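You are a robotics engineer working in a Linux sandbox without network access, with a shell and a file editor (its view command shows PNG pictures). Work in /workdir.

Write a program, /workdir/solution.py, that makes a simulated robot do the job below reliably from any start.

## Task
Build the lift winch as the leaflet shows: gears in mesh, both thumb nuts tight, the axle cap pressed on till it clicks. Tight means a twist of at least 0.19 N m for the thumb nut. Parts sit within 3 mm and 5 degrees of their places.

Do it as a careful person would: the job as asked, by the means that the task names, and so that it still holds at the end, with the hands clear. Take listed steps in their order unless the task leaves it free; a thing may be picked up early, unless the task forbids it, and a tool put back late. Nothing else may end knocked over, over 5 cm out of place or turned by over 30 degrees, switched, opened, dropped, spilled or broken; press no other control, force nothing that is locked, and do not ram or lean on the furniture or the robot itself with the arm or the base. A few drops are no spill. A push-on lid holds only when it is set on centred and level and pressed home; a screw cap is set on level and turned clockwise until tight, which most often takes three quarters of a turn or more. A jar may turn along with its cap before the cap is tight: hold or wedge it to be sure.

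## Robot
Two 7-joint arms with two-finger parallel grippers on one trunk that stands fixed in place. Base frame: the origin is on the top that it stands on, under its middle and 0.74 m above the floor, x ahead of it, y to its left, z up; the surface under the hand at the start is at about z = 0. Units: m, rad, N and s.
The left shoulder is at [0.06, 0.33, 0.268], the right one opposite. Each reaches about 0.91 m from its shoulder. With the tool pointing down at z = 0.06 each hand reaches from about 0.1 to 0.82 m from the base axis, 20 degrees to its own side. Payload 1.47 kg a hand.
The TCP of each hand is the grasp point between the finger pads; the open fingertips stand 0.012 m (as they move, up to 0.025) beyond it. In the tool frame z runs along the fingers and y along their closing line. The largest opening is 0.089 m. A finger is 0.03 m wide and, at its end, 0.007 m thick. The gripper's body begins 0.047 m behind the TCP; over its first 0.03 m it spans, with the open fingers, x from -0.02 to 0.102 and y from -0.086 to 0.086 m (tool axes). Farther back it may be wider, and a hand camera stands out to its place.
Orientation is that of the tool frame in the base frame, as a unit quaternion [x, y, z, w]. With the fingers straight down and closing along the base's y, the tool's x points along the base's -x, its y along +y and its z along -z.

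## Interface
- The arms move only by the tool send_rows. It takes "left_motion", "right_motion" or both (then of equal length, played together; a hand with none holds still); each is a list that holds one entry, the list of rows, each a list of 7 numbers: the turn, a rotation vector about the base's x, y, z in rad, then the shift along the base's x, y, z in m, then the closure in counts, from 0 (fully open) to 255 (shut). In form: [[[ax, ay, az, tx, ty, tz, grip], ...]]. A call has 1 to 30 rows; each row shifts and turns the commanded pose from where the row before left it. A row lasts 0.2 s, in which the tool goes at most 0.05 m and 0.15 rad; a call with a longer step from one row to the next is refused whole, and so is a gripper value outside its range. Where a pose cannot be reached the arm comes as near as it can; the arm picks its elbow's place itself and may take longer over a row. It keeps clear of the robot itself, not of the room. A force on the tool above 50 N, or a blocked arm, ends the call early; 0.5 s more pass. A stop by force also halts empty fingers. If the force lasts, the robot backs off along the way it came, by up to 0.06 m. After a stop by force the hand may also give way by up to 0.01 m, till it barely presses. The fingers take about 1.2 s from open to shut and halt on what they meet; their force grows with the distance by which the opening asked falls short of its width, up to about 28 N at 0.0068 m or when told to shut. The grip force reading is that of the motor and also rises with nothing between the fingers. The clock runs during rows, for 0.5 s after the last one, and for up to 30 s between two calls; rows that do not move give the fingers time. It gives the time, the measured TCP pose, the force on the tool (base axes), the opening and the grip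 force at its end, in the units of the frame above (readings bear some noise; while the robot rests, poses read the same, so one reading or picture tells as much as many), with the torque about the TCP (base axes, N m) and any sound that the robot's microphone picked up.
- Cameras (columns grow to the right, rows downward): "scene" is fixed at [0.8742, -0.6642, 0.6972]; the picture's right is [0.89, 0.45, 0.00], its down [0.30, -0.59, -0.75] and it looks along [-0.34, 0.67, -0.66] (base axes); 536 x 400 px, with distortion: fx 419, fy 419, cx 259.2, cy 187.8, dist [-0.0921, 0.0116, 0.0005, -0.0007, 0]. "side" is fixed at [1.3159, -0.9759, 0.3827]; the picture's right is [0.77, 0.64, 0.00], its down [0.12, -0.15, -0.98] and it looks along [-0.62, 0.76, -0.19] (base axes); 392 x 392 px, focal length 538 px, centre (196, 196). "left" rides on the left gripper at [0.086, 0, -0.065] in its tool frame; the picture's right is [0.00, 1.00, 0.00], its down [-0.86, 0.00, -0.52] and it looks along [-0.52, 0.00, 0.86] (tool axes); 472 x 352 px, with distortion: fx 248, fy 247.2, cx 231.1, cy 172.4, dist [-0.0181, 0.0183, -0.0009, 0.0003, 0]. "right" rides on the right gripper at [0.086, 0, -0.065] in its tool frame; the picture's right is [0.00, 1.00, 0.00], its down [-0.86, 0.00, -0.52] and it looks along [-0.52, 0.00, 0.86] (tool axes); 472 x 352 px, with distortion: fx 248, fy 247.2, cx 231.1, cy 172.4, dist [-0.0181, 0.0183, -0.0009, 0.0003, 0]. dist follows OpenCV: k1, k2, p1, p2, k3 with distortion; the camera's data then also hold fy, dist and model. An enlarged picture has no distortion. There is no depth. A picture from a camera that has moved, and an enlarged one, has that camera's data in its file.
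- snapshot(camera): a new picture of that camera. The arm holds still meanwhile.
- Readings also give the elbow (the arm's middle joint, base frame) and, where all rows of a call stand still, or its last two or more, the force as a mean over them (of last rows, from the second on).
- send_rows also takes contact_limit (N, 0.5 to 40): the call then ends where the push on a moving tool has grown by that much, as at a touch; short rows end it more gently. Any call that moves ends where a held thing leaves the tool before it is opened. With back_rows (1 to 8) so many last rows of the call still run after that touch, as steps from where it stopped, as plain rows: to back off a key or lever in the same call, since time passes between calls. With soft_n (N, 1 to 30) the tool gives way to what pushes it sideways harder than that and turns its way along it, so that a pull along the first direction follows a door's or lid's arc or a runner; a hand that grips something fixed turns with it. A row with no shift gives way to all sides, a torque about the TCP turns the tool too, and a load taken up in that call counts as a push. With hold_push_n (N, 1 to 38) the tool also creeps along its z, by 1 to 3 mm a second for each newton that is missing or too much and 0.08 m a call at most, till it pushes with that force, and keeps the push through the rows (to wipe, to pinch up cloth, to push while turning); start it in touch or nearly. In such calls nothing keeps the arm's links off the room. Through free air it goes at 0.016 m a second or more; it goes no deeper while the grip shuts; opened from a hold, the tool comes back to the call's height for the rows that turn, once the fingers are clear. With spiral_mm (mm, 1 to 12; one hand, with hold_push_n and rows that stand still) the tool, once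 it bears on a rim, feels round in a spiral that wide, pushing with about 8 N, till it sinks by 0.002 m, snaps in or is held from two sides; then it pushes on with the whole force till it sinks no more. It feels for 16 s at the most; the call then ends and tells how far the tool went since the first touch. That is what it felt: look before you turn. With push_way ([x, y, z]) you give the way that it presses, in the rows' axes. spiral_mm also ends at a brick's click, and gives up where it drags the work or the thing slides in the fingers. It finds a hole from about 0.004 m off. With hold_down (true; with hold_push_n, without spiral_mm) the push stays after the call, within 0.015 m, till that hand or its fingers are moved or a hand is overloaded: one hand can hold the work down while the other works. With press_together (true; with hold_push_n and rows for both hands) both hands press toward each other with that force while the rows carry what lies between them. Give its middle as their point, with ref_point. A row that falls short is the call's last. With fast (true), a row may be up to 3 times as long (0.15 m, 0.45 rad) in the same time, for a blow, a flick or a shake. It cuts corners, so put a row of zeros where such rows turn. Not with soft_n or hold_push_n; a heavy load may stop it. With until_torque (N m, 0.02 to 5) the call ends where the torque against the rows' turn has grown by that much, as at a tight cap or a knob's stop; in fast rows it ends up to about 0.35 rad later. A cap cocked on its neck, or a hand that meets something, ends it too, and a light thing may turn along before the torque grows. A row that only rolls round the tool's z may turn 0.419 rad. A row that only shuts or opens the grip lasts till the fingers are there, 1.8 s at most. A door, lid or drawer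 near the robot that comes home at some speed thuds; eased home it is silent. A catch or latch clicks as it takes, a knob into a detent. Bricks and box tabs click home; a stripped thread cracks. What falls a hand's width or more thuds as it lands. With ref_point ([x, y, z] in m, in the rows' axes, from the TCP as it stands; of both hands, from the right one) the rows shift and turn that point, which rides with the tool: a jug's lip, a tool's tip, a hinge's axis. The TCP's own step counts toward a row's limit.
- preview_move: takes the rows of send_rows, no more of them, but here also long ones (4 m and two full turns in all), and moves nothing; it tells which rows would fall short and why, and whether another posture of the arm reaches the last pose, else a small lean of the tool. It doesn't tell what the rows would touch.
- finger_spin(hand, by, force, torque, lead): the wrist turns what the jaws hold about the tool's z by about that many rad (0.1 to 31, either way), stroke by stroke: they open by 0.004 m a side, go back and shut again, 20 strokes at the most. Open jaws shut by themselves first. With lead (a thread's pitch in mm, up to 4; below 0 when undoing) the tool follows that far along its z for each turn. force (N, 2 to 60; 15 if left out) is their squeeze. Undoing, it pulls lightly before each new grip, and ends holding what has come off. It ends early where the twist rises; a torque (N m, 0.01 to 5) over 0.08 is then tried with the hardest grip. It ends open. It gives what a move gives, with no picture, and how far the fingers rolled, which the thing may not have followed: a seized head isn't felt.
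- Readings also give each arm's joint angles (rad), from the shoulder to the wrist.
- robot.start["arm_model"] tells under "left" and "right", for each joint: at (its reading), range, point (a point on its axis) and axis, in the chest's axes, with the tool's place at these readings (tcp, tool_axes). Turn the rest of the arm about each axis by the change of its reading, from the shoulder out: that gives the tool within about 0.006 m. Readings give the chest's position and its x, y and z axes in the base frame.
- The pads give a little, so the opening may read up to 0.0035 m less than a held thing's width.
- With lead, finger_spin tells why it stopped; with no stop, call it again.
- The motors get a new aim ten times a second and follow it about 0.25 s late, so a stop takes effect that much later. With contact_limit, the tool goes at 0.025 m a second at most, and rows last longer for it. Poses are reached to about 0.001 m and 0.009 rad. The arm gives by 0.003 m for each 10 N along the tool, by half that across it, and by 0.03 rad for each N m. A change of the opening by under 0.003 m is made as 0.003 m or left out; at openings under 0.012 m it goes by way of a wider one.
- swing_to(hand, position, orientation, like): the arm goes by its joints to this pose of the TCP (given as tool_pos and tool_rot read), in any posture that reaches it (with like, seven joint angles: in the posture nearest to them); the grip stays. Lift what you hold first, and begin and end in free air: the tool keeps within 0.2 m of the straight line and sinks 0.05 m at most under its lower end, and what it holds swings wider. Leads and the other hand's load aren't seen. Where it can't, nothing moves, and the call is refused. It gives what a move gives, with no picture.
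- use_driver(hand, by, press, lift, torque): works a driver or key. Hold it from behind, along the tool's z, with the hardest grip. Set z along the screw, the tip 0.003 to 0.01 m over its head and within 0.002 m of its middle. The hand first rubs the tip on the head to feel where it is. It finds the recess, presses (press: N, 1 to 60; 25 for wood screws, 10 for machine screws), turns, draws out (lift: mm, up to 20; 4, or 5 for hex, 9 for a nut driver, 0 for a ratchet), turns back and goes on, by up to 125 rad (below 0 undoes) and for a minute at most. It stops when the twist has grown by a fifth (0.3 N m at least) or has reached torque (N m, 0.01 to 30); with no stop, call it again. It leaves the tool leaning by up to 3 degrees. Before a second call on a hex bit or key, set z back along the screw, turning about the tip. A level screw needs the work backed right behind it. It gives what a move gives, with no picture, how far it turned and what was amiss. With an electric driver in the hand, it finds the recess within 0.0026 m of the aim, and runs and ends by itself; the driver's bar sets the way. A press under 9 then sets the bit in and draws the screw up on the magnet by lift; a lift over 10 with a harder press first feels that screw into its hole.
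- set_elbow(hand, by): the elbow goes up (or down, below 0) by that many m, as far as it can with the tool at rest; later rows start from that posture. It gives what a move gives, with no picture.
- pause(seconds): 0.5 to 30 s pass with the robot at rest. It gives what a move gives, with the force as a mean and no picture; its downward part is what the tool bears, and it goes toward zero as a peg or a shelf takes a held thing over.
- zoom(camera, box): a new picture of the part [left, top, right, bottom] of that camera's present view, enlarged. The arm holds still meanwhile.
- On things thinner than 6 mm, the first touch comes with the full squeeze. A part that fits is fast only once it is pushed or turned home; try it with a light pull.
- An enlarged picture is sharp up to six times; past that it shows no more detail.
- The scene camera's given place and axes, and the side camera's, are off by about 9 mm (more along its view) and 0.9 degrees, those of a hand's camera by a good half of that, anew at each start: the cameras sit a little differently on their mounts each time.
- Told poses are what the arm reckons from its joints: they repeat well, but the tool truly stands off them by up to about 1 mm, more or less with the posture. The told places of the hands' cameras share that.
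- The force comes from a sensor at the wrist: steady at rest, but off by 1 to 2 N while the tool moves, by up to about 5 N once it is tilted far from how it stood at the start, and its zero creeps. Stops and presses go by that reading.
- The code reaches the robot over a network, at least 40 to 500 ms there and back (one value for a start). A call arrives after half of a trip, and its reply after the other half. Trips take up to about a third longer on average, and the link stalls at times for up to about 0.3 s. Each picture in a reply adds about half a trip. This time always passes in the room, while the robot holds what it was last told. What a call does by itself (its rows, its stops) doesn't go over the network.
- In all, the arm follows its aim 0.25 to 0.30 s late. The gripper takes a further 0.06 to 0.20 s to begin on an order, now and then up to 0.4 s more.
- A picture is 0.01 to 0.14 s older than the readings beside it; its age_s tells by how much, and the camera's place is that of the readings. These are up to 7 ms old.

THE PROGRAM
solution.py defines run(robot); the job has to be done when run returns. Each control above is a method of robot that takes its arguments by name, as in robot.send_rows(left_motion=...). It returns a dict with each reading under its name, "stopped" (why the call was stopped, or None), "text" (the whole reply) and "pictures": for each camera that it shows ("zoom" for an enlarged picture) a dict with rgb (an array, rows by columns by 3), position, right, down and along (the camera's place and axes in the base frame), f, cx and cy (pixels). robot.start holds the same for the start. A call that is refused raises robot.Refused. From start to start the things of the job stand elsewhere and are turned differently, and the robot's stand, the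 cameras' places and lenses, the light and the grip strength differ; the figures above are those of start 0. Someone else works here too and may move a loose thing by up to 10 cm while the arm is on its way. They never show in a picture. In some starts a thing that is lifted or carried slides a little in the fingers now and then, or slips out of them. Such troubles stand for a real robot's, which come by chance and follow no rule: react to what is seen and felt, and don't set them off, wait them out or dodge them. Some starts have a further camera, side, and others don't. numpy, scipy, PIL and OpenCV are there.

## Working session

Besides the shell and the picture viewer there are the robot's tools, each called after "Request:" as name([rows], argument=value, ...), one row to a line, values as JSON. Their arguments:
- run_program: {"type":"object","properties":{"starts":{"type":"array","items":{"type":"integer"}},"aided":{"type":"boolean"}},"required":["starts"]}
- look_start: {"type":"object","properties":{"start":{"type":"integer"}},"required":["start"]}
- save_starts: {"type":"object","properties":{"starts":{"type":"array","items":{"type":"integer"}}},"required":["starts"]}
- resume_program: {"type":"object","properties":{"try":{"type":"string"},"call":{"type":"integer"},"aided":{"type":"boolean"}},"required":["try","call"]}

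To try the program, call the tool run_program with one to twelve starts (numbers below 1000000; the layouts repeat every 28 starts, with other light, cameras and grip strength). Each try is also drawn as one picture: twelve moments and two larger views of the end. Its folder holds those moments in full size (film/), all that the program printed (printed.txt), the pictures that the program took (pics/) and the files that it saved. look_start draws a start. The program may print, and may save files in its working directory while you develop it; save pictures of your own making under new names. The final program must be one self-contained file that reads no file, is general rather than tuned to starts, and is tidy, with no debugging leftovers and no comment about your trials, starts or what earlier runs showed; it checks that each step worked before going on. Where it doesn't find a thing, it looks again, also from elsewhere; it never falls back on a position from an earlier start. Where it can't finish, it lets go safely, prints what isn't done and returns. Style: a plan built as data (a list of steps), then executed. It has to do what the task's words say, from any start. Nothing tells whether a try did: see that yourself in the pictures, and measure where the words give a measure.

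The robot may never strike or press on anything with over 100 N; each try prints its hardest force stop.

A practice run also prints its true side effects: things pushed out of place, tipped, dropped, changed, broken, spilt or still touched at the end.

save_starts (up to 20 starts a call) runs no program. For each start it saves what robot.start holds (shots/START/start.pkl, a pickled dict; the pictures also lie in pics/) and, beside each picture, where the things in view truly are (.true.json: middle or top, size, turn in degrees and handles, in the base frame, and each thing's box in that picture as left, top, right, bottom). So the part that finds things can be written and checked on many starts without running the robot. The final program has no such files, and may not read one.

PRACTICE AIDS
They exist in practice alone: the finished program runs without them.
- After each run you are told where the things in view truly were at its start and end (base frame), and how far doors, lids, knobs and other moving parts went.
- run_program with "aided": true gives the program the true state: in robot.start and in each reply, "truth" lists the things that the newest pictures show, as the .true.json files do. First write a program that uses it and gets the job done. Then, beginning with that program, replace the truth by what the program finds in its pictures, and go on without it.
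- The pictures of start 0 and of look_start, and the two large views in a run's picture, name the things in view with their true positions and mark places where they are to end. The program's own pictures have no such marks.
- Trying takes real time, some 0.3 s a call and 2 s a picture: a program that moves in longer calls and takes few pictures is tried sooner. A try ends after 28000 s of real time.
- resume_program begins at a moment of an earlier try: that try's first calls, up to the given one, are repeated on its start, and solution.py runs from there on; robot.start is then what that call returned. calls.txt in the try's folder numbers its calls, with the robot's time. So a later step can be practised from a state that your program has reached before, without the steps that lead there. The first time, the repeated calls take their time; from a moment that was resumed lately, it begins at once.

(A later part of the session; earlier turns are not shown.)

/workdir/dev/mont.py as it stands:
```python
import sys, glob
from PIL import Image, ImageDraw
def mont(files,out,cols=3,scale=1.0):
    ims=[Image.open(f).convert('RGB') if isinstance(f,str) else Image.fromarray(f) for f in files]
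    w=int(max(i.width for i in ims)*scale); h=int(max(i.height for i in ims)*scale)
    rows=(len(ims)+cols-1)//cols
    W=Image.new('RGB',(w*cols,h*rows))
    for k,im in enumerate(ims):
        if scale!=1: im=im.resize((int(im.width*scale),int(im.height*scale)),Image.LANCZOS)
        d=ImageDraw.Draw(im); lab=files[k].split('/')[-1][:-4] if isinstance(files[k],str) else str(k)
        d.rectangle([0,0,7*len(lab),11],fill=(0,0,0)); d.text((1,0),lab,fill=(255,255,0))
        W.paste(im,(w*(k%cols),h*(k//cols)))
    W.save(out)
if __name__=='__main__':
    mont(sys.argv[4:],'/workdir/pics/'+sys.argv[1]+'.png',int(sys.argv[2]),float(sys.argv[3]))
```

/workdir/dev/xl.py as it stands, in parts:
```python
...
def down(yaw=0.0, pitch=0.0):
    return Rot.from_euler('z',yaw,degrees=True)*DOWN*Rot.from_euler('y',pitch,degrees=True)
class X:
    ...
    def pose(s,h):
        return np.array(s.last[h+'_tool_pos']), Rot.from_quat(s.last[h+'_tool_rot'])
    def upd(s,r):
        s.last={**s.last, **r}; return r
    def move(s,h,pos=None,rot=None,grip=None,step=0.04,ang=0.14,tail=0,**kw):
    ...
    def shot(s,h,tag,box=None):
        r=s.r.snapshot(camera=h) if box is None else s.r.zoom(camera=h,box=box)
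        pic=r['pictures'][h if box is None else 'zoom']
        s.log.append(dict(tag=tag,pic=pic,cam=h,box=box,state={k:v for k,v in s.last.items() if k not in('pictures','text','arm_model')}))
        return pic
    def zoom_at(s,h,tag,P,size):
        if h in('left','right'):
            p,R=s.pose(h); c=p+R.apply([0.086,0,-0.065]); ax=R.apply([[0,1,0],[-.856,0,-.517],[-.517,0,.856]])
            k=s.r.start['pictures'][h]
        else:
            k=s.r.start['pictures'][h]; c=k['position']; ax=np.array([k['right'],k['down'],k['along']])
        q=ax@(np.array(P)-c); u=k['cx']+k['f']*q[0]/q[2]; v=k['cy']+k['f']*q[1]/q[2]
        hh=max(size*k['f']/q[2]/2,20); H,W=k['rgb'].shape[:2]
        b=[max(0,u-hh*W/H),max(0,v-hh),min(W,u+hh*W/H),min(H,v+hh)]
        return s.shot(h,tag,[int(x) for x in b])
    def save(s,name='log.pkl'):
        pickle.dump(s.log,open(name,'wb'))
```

Request:
run_program(starts=[1], aided=true)

```text
start 1: the program ran to its end; ended at 85 s after 97 calls; force stops 0; side effects: none; picture: runs/005_start1/film.png
truly, at the start (base frame, m): winch base middle [0.465, -0.07, 0.061], turned 90.0 degrees; double gear middle [0.448, -0.271, 0.023], turned -36.0 degrees; drive pinion middle [0.577, -0.316, 0.049], turned -135.0 degrees; brass collar middle [0.667, -0.016, 0.018], turned -101.0 degrees; drum gear middle [0.664, -0.294, 0.021], turned 33.0 degrees; string drum middle [0.486, -0.426, 0.014], turned 160.0 degrees; white spacer middle [0.647, 0.155, 0.026], turned -39.0 degrees; black pillar middle [0.42, 0.126, 0.038], turned 33.0 degrees; black pillar middle [0.429, 0.179, 0.038], turned -166.0 degrees; top plate middle [0.6, -0.07, 0.025], turned 90.0 degrees; winch crank middle [0.57, -0.255, 0.029],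 turned 77.0 degrees; thumb nut middle [0.57, 0.135, 0.018], turned -6.0 degrees; thumb nut middle [0.433, 0.251, 0.018], turned -19.0 degrees; axle cap middle [0.689, -0.171, 0.007], turned -126.0 degrees; winch leaflet middle [0.199, -0.004, 0.133], turned 85.0 degrees; winch project board middle [0.525, -0.07, 0.011], turned 90.0 degrees
truly, at the end (base frame, m): winch base middle [0.465, -0.07, 0.061], turned 90.0 degrees; double gear middle [0.448, -0.271, 0.023], turned -36.0 degrees; drive pinion middle [0.577, -0.316, 0.049], turned -135.0 degrees; brass collar middle [0.667, -0.016, 0.018], turned -101.0 degrees; drum gear middle [0.664, -0.294, 0.021], turned 33.0 degrees; string drum middle [0.486, -0.426, 0.014], turned 160.0 degrees; white spacer middle [0.647, 0.155, 0.026], turned -39.0 degrees; black pillar middle [0.42, 0.126, 0.038], turned 33.0 degrees; black pillar middle [0.429, 0.179, 0.038], turned -166.0 degrees; top plate middle [0.6, -0.07, 0.025], turned 90.0 degrees; winch crank middle [0.57, -0.255, 0.029], turned 77.0 degrees; thumb nut middle [0.57, 0.135, 0.018], turned -6.0 degrees; thumb nut middle [0.433, 0.251, 0.018], turned -19.0 degrees; axle cap middle [0.689, -0.171, 0.007], turned -126.0 degrees; winch project board middle [0.525, -0.07, 0.011], turned 90.0 degrees; winch leaflet middle [0.187, 0.034, 0.133], turned 82.0 degrees
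0 0 [0.937, 0.115, -0.398, 1.983, 0.051, 1.054, -2.628]
stopped stopped in row 6 (right hand): the arm was blocked (upper arm on something outside); the commanded pose is now the measured one
0 31 [0.466, 0.969, -0.208, 0.688, 0.342, 1.988, -2.789]
-60 0 [0.969, 0.3, -0.414, 1.756, 0.133, 1.112, -1.583]
-120 0 [0.986, 0.511, -0.571, 1.501, 0.286, 1.216, -0.674]
-180 0 [1.042, 0.586, -0.796, 1.484, 0.428, 1.251, 0.201]
-240 0 [1.264, 0.501, -1.059, 1.728, 0.468, 1.19, 1.124]
-180 20 [1.646, 0.194, -1.117, 2.176, -0.033, 0.583, 0.59]
-90 25 [1.033, 0.253, -0.773, 1.997, 0.74, 0.977, -1.717]
20 -10 [1.208, -0.283, -0.623, 2.344, -0.262, 0.876, -2.749]
stopped stopped in row 5 (right hand): the arm was blocked (upper arm on something outside); the commanded pose is now the measured one
```

```bash
cd /workdir; python3 - <<'EOF'
import pickle,sys
sys.path.insert(0,'dev')
from mont import mont
L=pickle.load(open('runs/005_start1/log.pkl','rb'))
print([(i,l['tag']) for i,l in enumerate(L)])
mont([l['pic']['rgb'] for l in L[27:39]],'pics/m.png',4)
mont([l['pic']['rgb'] for l in L[39:57]],'pics/m2.png',4)
EOF
```

```text
[(0, 'cal'), (1, 'cal_plate'), (2, 'cal_base'), (3, 'cal'), (4, 'cal_plate'), (5, 'cal_base'), (6, 'cal'), (7, 'cal_plate'), (8, 'cal_base'), (9, 'cal'), (10, 'cal_plate'), (11, 'cal_base'), (12, 'cal'), (13, 'cal_plate'), (14, 'cal_base'), (15, 'cal'), (16, 'cal_plate'), (17, 'cal_base'), (18, 'cal'), (19, 'cal_plate'), (20, 'cal_base'), (21, 'cal'), (22, 'cal_plate'), (23, 'cal_base'), (24, 'cal'), (25, 'cal_plate'), (26, 'cal_base'), (27, 'double gear'), (28, 'double gear'), (29, 'drive pinion'), (30, 'drive pinion'), (31, 'drum gear'), (32, 'drum gear'), (33, 'string drum'), (34, 'string drum'), (35, 'winch crank'), (36, 'winch crank'), (37, 'axle cap'), (38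, 'axle cap'), (39, 'brass collar'), (40, 'brass collar'), (41, 'thumb nut'), (42, 'thumb nut'), (43, 'white spacer'), (44, 'white spacer'), (45, 'black pillar'), (46, 'black pillar'), (47, 'pin'), (48, 'pin'), (49, 'pin'), (50, 'pin'), (51, 'pin'), (52, 'hole'), (53, 'hole'), (54, 'hole'), (55, 'hole'), (56, 'hole')]
```

View /workdir/pics/m.png

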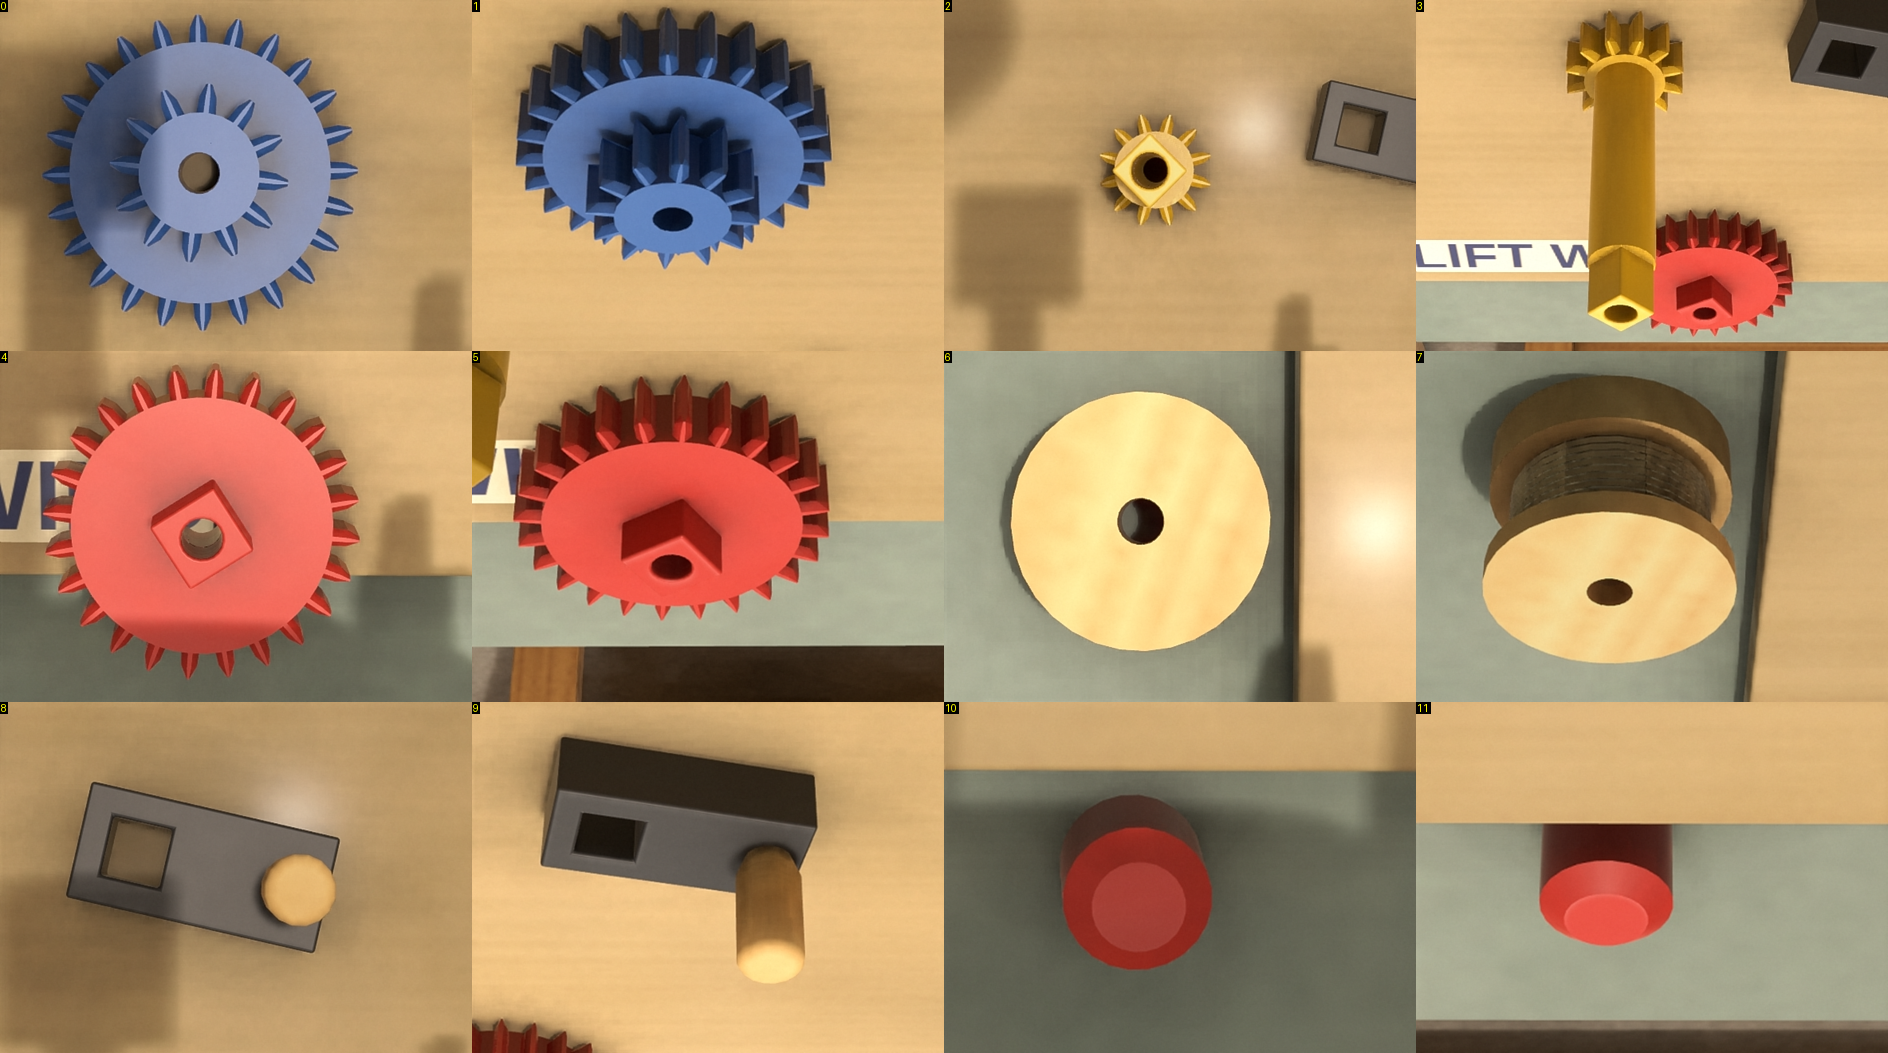

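View /workdir/pics/m2.png

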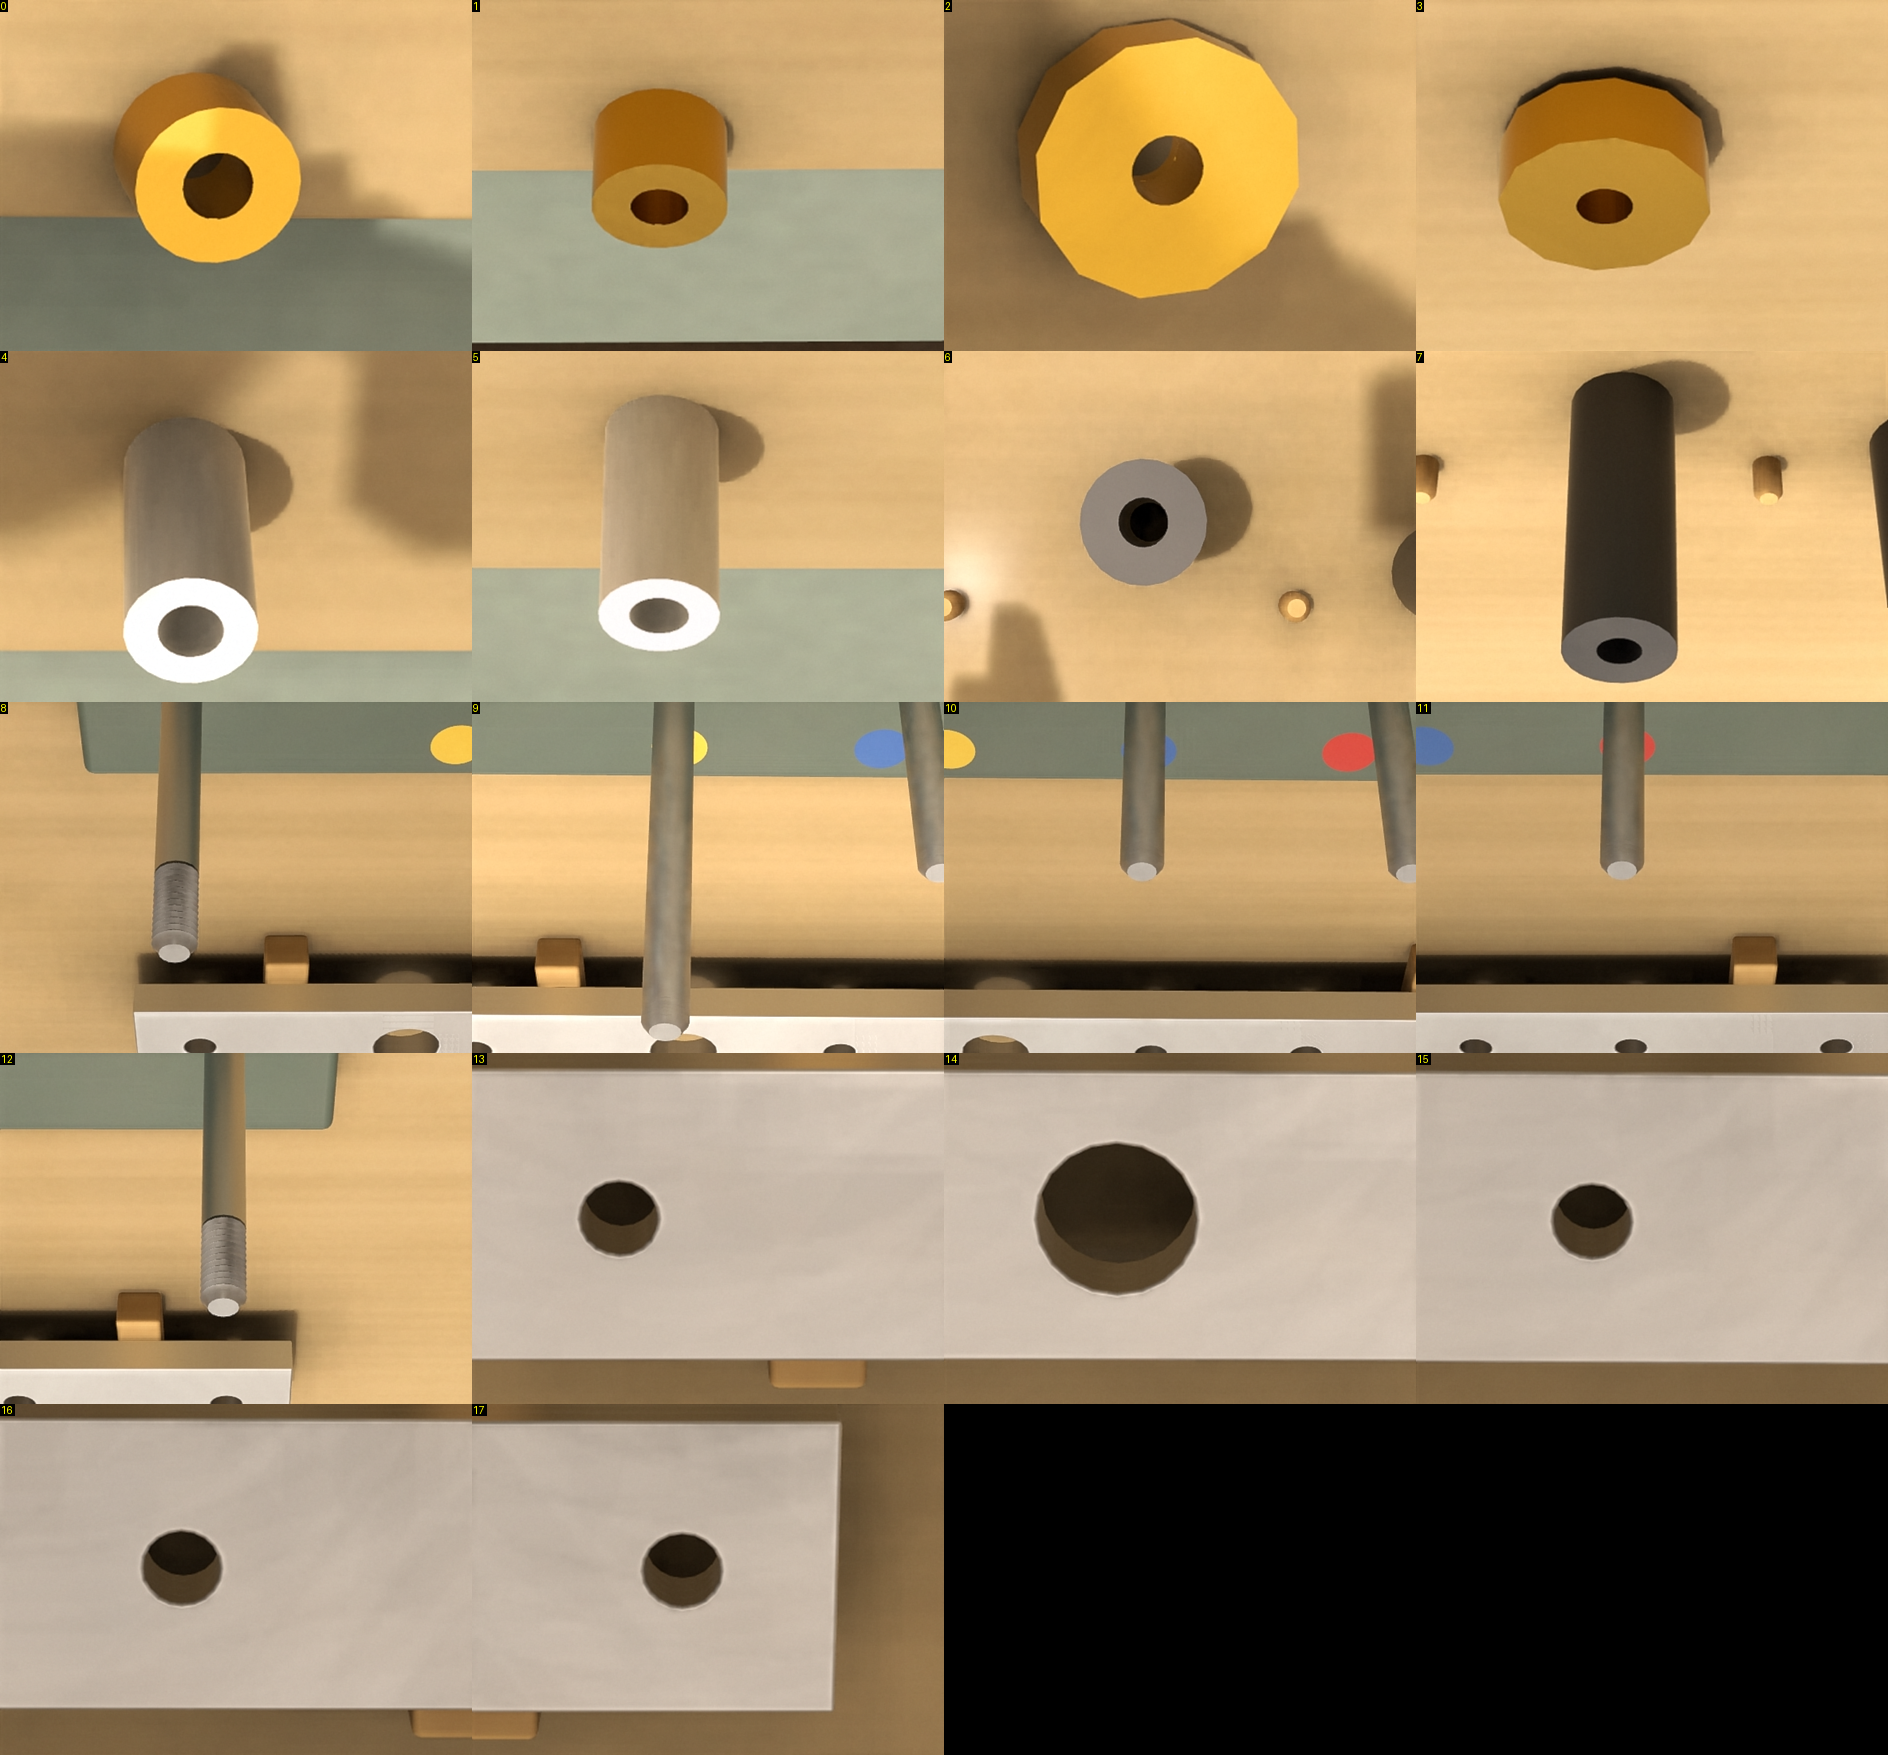

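```bash
cd /workdir
cat > solution.py <<'EOF'
import sys; sys.path.insert(0,'/workdir/dev')
from xl import *
def run(robot):
    x=X(robot)
    x.move('left',[0.45,0.35,0.3])
    h='right'
    def rep(t,r): print(t,'t',r['time'],r[h+'_tool_pos'],r[h+'_tool_rot'],'F',r[h+'_ft_force'],'w',r[h+'_gripper_width'],r[h+'_gripper_force'],r['stopped'])
    # gripper seen by the side camera
    sc=robot.start['pictures']['side']; print(sc['position'],sc['along'])
    az=np.degrees(np.arctan2(sc['along'][1],sc['along'][0]))
    P=np.array([0.55,-0.15,0.2])
    d=P-sc['position']; az=np.degrees(np.arctan2(d[1],d[0]))%360-360
    for yaw in ((az+180-35)%-360+35,):
        for g in (0,100,150,200,255):
            x.move(h,P,down(yaw),grip=g,tail=7)
            x.zoom_at('side','grip',P+[0,0,0.03],0.19)
            x.shot(h,'own')
            rep(g,x.last)
        x.move(h,P,down(yaw-90),grip=200,tail=7)
        x.zoom_at('side','grip',P+[0,0,0.03],0.19)
        x.zoom_at('side','grip',P+[0,0,0.12],0.40)
        x.move(h,P,down(yaw),grip=200,tail=2)
        x.zoom_at('side','grip',P+[0,0,0.12],0.40)
    x.move(h,[0.55,0.04,0.2],down(0))
    x.shot('side','arms'); x.shot('scene','arms')
    # fine motion
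    for dx in (0.0002,0.0002,0.0005,-0.0005,-0.0002,0.001,0,0,0.01,0,-0.01,0):
        r=x.upd(robot.send_rows(right_motion=[[[0,0,0,dx,0,0,200]]])); rep(dx,r)
    r=x.upd(robot.pause(seconds=2)); rep('pause',r)
    # touching at several openings
    for g in (0,60,100,140,170,200,225,255):
        x.move(h,[0.53,0.04,0.05],down(0),grip=g,tail=7)
        r=x.move(h,[0.53,0.04,0.015],step=0.002,contact_limit=2); rep(g,r)
        r=x.upd(robot.pause(seconds=0.5)); rep('   pause',r)
    print(r['text'])
    x.move(h,[0.53,0.04,0.25])
    for yaw,like in ((-90,None),(-200,[0.9,0.2,-0.3,1.9,0.1,1.1,0.8]),(-200,[1.5,0.2,-1.1,1.9,0.1,1.1,0.8])):
        kw={'like':like} if like else {}
        t0=time.time()
        r=x.upd(robot.swing_to(hand=h,position=[0.5,-0.25,0.25],orientation=list(down(yaw).as_quat()),**kw)); rep('swing',r); print(r['right_joint angles'],time.time()-t0, r['text'][:200])
    print(robot.preview_move(right_motion=[[[0,0,0,0.5,0,0,0]]])['text'])
    x.save()
EOF
```

```text
(no output)
```

Request:
run_program(starts=[1], aided=true)

```text
start 1: the program ran to its end; ended at 92 s after 66 calls; force stops 0; side effects: none; picture: runs/006_start1/film.png
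truly, at the start (base frame, m): winch base middle [0.465, -0.07, 0.061], turned 90.0 degrees; double gear middle [0.448, -0.271, 0.023], turned -36.0 degrees; drive pinion middle [0.577, -0.316, 0.049], turned -135.0 degrees; brass collar middle [0.667, -0.016, 0.018], turned -101.0 degrees; drum gear middle [0.664, -0.294, 0.021], turned 33.0 degrees; string drum middle [0.486, -0.426, 0.014], turned 160.0 degrees; white spacer middle [0.647, 0.155, 0.026], turned -39.0 degrees; black pillar middle [0.42, 0.126, 0.038], turned 33.0 degrees; black pillar middle [0.429, 0.179, 0.038], turned -166.0 degrees; top plate middle [0.6, -0.07, 0.025], turned 90.0 degrees; winch crank middle [0.57, -0.255, 0.029], turned 77.0 degrees; thumb nut middle [0.57, 0.135, 0.018], turned -6.0 degrees; thumb nut middle [0.433, 0.251, 0.018], turned -19.0 degrees; axle cap middle [0.689, -0.171, 0.007], turned -126.0 degrees; winch leaflet middle [0.199, -0.004, 0.133], turned 85.0 degrees; winch project board middle [0.525, -0.07, 0.011], turned 90.0 degrees
truly, at the end (base frame, m): winch base middle [0.465, -0.07, 0.061], turned 90.0 degrees; double gear middle [0.448, -0.271, 0.023], turned -36.0 degrees; drive pinion middle [0.577, -0.316, 0.049], turned -135.0 degrees; brass collar middle [0.667, -0.016, 0.018], turned -101.0 degrees; drum gear middle [0.664, -0.294, 0.021], turned 33.0 degrees; string drum middle [0.486, -0.426, 0.014], turned 160.0 degrees; white spacer middle [0.647, 0.155, 0.026], turned -39.0 degrees; black pillar middle [0.42, 0.126, 0.038], turned 33.0 degrees; black pillar middle [0.429, 0.179, 0.038], turned -166.0 degrees; top plate middle [0.6, -0.07, 0.025], turned 90.0 degrees; winch crank middle [0.57, -0.255, 0.029], turned 77.0 degrees;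 thumb nut middle [0.57, 0.135, 0.018], turned -6.0 degrees; thumb nut middle [0.433, 0.251, 0.018], turned -19.0 degrees; axle cap middle [0.689, -0.171, 0.007], turned -126.0 degrees; winch project board middle [0.525, -0.07, 0.011], turned 90.0 degrees; winch leaflet middle [0.199, -0.004, 0.133], turned 85.0 degrees
 pose now lies on the row's line, as far along as the tool got
255 t 82.2 [0.53, 0.0398, 0.0367] [0.002, 1.0, 0.001, -0.002] F [0.0, 0.0, -0.2] w 0.0 19.7 stopped in row 9 (right hand): the force on the tool changed by as much as was asked; the commanded pose now lies on the row's line, as far along as the tool got
   pause t 83.2 [0.53, 0.0397, 0.0367] [0.002, 1.0, 0.001, -0.002] F [0.0, 0.1, -0.3] w 0.0 19.8 None
time: 83.2
left_tool_pos: [0.4498, 0.3499, 0.3007]
left_tool_rot: [-0.001, 1.0, 0.0, 0.001]
left_ft_force: [-0.1, 0.0, 0.3]
left_mean force: [-0.01, 0.12, 0.37]
left_ft_torque: [-0.01, -0.01, -0.01]
left_gripper_width: 0.0888
left_gripper_force: 0.1
left_joint angles: [1.354, -0.782, -1.011, 2.094, -0.641, 1.539, -2.611]
left_elbow: [0.0629, 0.522, 0.4962]
right_tool_pos: [0.53, 0.0397, 0.0367]
right_tool_rot: [0.002, 1.0, 0.001, -0.002]
right_ft_force: [0.0, 0.1, -0.3]
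right_mean force: [-0.12, 0.02, -0.19]
right_ft_torque: [0.0, -0.02, 0.0]
right_gripper_width: 0.0
right_gripper_force: 19.8
right_joint angles: [0.761, 0.67, -0.113, 1.672, 0.103, 0.808, -2.538]
right_elbow: [0.2249, -0.181, 0.4649]
chest position: [-0.0001, -0.0001, 0.2681]
chest axes: [[1.0, 0.0, 0.0], [0.0, 1.0, 0.0], [0.0, 0.0, 1.0]]
swing t 87.3 [0.5, -0.2501, 0.2499] [0.706, 0.708, 0.001, 0.0] F [-0.2, 0.1, -0.3] w 0.0 20.3 None
[0.211, -0.089, -0.031, 2.077, -0.002, 1.15, -1.393] 2.0062670707702637 time: 87.3
left_tool_pos: [0.4499, 0.3498, 0.3007]
left_tool_rot: [-0.001, 1.0, 0.0, 0.001]
left_ft_force: [-0.1, 0.1, 0.4]
left_ft_torque: [-0.03, -0.01, -0.01]
left_gripper_width: 0.0888
left_grippe
swing t 90.2 [0.4999, -0.2499, 0.25] [0.985, -0.175, 0.001, 0.001] F [0.1, 0.1, 0.0] w 0.0 20.4 None
[0.696, -0.101, -0.496, 2.077, -0.058, 1.154, 0.578] 2.847707986831665 time: 90.2
left_tool_pos: [0.4498, 0.35, 0.3006]
left_tool_rot: [-0.001, 1.0, 0.0, 0.001]
left_ft_force: [0.0, 0.1, 0.4]
left_ft_torque: [-0.02, 0.0, -0.01]
left_gripper_width: 0.0888
left_gripper_for
swing t 91.8 [0.4999, -0.25, 0.2502] [0.985, -0.174, 0.002, 0.0] F [-0.1, -0.3, -0.6] w 0.0 20.2 None
[1.403, -0.234, -1.138, 2.073, -0.232, 1.175, 0.716] 1.5081398487091064 time: 91.8
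left_tool_pos: [0.4498, 0.3499, 0.3006]
left_tool_rot: [-0.001, 1.0, 0.0, 0.001]
left_ft_force: [0.0, 0.0, 0.4]
left_ft_torque: [-0.01, 0.0, -0.01]
left_gripper_width: 0.0888
left_gripper_f
right hand would fall short: row 1 (row 1: the arm is stretched; short by 0.262 m and 0.0 rad; no clear posture reaches the last pose from here)
```

```bash
cd /workdir; head -46 runs/006_start1/printed.txt | cut -c1-150; python3 - <<'EOF'
import pickle,sys
sys.path.insert(0,'dev')
from mont import mont
L=pickle.load(open('runs/006_start1/log.pkl','rb'))
mont([L[i]['pic']['rgb'] for i in (0,2,6,8,10,11,12,13,14,3,7,9)],'pics/m.png',4,0.9)
EOF
```

```text
[ 0.9186 -0.8907  0.3496] [-0.3418  0.9062 -0.249 ]
0 t 4.9 [0.5501, -0.15, 0.2002] [0.525, 0.851, 0.002, 0.0] F [0.1, -0.2, 0.1] w 0.0888 0.0 None
100 t 7.2 [0.5502, -0.1499, 0.2002] [0.528, 0.849, -0.002, -0.001] F [0.3, -0.2, 0.3] w 0.054 0.1 None
150 t 9.5 [0.5502, -0.1499, 0.2001] [0.528, 0.849, -0.002, -0.001] F [0.2, -0.2, 0.3] w 0.0367 0.1 None
200 t 11.8 [0.5501, -0.1499, 0.2] [0.528, 0.849, 0.001, 0.003] F [0.3, -0.2, 0.3] w 0.0187 0.1 None
255 t 14.1 [0.5501, -0.15, 0.2] [0.524, 0.852, 0.002, -0.001] F [-0.2, 0.0, 0.1] w 0.0 22.4 None
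0.0002 t 25.3 [0.5506, 0.0392, 0.1999] [0.0, 1.0, 0.001, -0.002] F [0.0, 0.1, -0.3] w 0.0187 0.0 None
0.0002 t 26.1 [0.5506, 0.0392, 0.1999] [0.0, 1.0, 0.001, -0.002] F [0.1, 0.0, 0.0] w 0.0187 0.1 None
0.0005 t 26.9 [0.5514, 0.0397, 0.1997] [0.0, 1.0, 0.001, -0.002] F [0.1, -0.1, 0.1] w 0.0187 0.0 None
-0.0005 t 27.6 [0.5514, 0.0398, 0.1998] [0.0, 1.0, 0.001, -0.002] F [0.0, 0.3, -0.2] w 0.0187 0.1 None
-0.0002 t 28.4 [0.5514, 0.0397, 0.1998] [0.0, 1.0, 0.001, -0.002] F [0.2, -0.1, 0.0] w 0.0187 0.0 None
0.001 t 29.1 [0.5514, 0.0397, 0.1998] [0.0, 1.0, 0.001, -0.002] F [0.1, 0.0, 0.1] w 0.0187 0.1 None
0 t 29.9 [0.5514, 0.0398, 0.1998] [0.0, 1.0, 0.001, -0.002] F [0.1, 0.1, 0.1] w 0.0187 0.0 None
0 t 30.7 [0.5514, 0.0397, 0.1998] [0.0, 1.0, 0.001, -0.002] F [0.0, -0.1, 0.1] w 0.0187 0.0 None
0.01 t 31.4 [0.5617, 0.039, 0.1997] [-0.001, 1.0, 0.001, -0.003] F [0.1, 0.0, -0.1] w 0.0187 0.1 None
0 t 32.2 [0.5618, 0.039, 0.2] [0.0, 1.0, 0.001, -0.002] F [-0.1, -0.1, -0.2] w 0.0187 0.1 None
-0.01 t 33.0 [0.5511, 0.0391, 0.1992] [0.0, 1.0, 0.001, -0.002] F [-0.2, 0.0, 0.2] w 0.0187 0.1 None
0 t 33.7 [0.5512, 0.0392, 0.1994] [0.0, 1.0, 0.001, -0.002] F [-0.2, 0.1, -0.1] w 0.0187 0.0 None
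pause t 36.3 [0.5512, 0.0392, 0.1994] [0.0, 1.0, 0.001, -0.002] F [-0.2, -0.1, 0.0] w 0.0187 0.1 None
stopped stopped in row 15 (right hand): the force on the tool changed by as much as was asked; the commanded pose now lies on the row's line, as far a
0 t 42.6 [0.5308, 0.0401, 0.025] [-0.001, 1.0, 0.001, -0.002] F [-0.7, -0.1, 0.6] w 0.0883 0.6 stopped in row 15 (right hand): the force on the tool c
   pause t 43.6 [0.5309, 0.0402, 0.0251] [-0.001, 1.0, 0.002, -0.002] F [-0.3, 0.0, 0.3] w 0.0883 0.2 None
stopped stopped in row 11 (right hand): the force on the tool changed by as much as was asked; the commanded pose now lies on the row's line, as far a
60 t 48.6 [0.5294, 0.0402, 0.0315] [-0.001, 1.0, -0.002, 0.001] F [-0.4, -0.2, 0.4] w 0.0684 0.1 stopped in row 11 (right hand): the force on the tool
   pause t 49.6 [0.5295, 0.0402, 0.0315] [-0.001, 1.0, -0.002, 0.001] F [-0.4, -0.3, 0.5] w 0.0684 0.1 None
stopped stopped in row 10 (right hand): the force on the tool changed by as much as was asked; the commanded pose now lies on the row's line, as far a
100 t 54.4 [0.5302, 0.04, 0.0344] [-0.001, 1.0, -0.002, 0.001] F [-0.3, -0.7, 0.3] w 0.0545 0.1 stopped in row 10 (right hand): the force on the tool 
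   pause t 55.4 [0.5302, 0.04, 0.0344] [-0.002, 1.0, -0.002, 0.001] F [-0.4, -0.4, 0.1] w 0.0545 0.0 None
stopped stopped in row 9 (right hand): the force on the tool changed by as much as was asked; the commanded pose now lies on the row's line, as far al
140 t 60.0 [0.53, 0.0398, 0.0365] [0.003, 1.0, 0.002, -0.001] F [-0.5, -0.3, 0.3] w 0.0403 0.2 stopped in row 9 (right hand): the force on the tool ch
   pause t 61.0 [0.5301, 0.0399, 0.0366] [0.003, 1.0, 0.003, -0.001] F [-0.2, 0.0, 0.2] w 0.0403 0.1 None
stopped stopped in row 9 (right hand): the force on the tool changed by as much as was asked; the commanded pose now lies on the row's line, as far al
170 t 65.5 [0.5301, 0.04, 0.0373] [-0.001, 1.0, -0.002, 0.001] F [-0.2, -0.1, 0.2] w 0.0295 0.0 stopped in row 9 (right hand): the force on the tool c
   pause t 66.6 [0.5301, 0.04, 0.0373] [-0.001, 1.0, -0.002, 0.002] F [-0.2, -0.1, 0.3] w 0.0293 0.1 None
stopped stopped in row 9 (right hand): the force on the tool changed by as much as was asked; the commanded pose now lies on the row's line, as far al
200 t 71.0 [0.5299, 0.0399, 0.0375] [-0.001, 1.0, 0.001, -0.002] F [-0.3, -0.1, 0.3] w 0.0197 0.4 stopped in row 9 (right hand): the force on the tool
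   pause t 72.0 [0.5299, 0.0399, 0.0375] [-0.001, 1.0, 0.002, -0.002] F [0.0, 0.0, -0.3] w 0.0197 0.1 None
stopped stopped in row 9 (right hand): the force on the tool changed by as much as was asked; the commanded pose now lies on the row's line, as far al
225 t 76.5 [0.5303, 0.0404, 0.0375] [0.002, 1.0, -0.002, 0.001] F [-0.2, -0.4, 0.3] w 0.0103 0.1 stopped in row 9 (right hand): the force on the tool 
   pause t 77.6 [0.5303, 0.0404, 0.0375] [0.002, 1.0, -0.002, 0.001] F [0.1, 0.1, 0.0] w 0.0103 0.0 None
stopped stopped in row 9 (right hand): the force on the tool changed by as much as was asked; the commanded pose now lies on the row's line, as far al
255 t 82.2 [0.53, 0.0398, 0.0367] [0.002, 1.0, 0.001, -0.002] F [0.0, 0.0, -0.2] w 0.0 19.7 stopped in row 9 (right hand): the force on the tool chang
   pause t 83.2 [0.53, 0.0397, 0.0367] [0.002, 1.0, 0.001, -0.002] F [0.0, 0.1, -0.3] w 0.0 19.8 None
time: 83.2
left_tool_pos: [0.4498, 0.3499, 0.3007]
left_tool_rot: [-0.001, 1.0, 0.0, 0.001]
```

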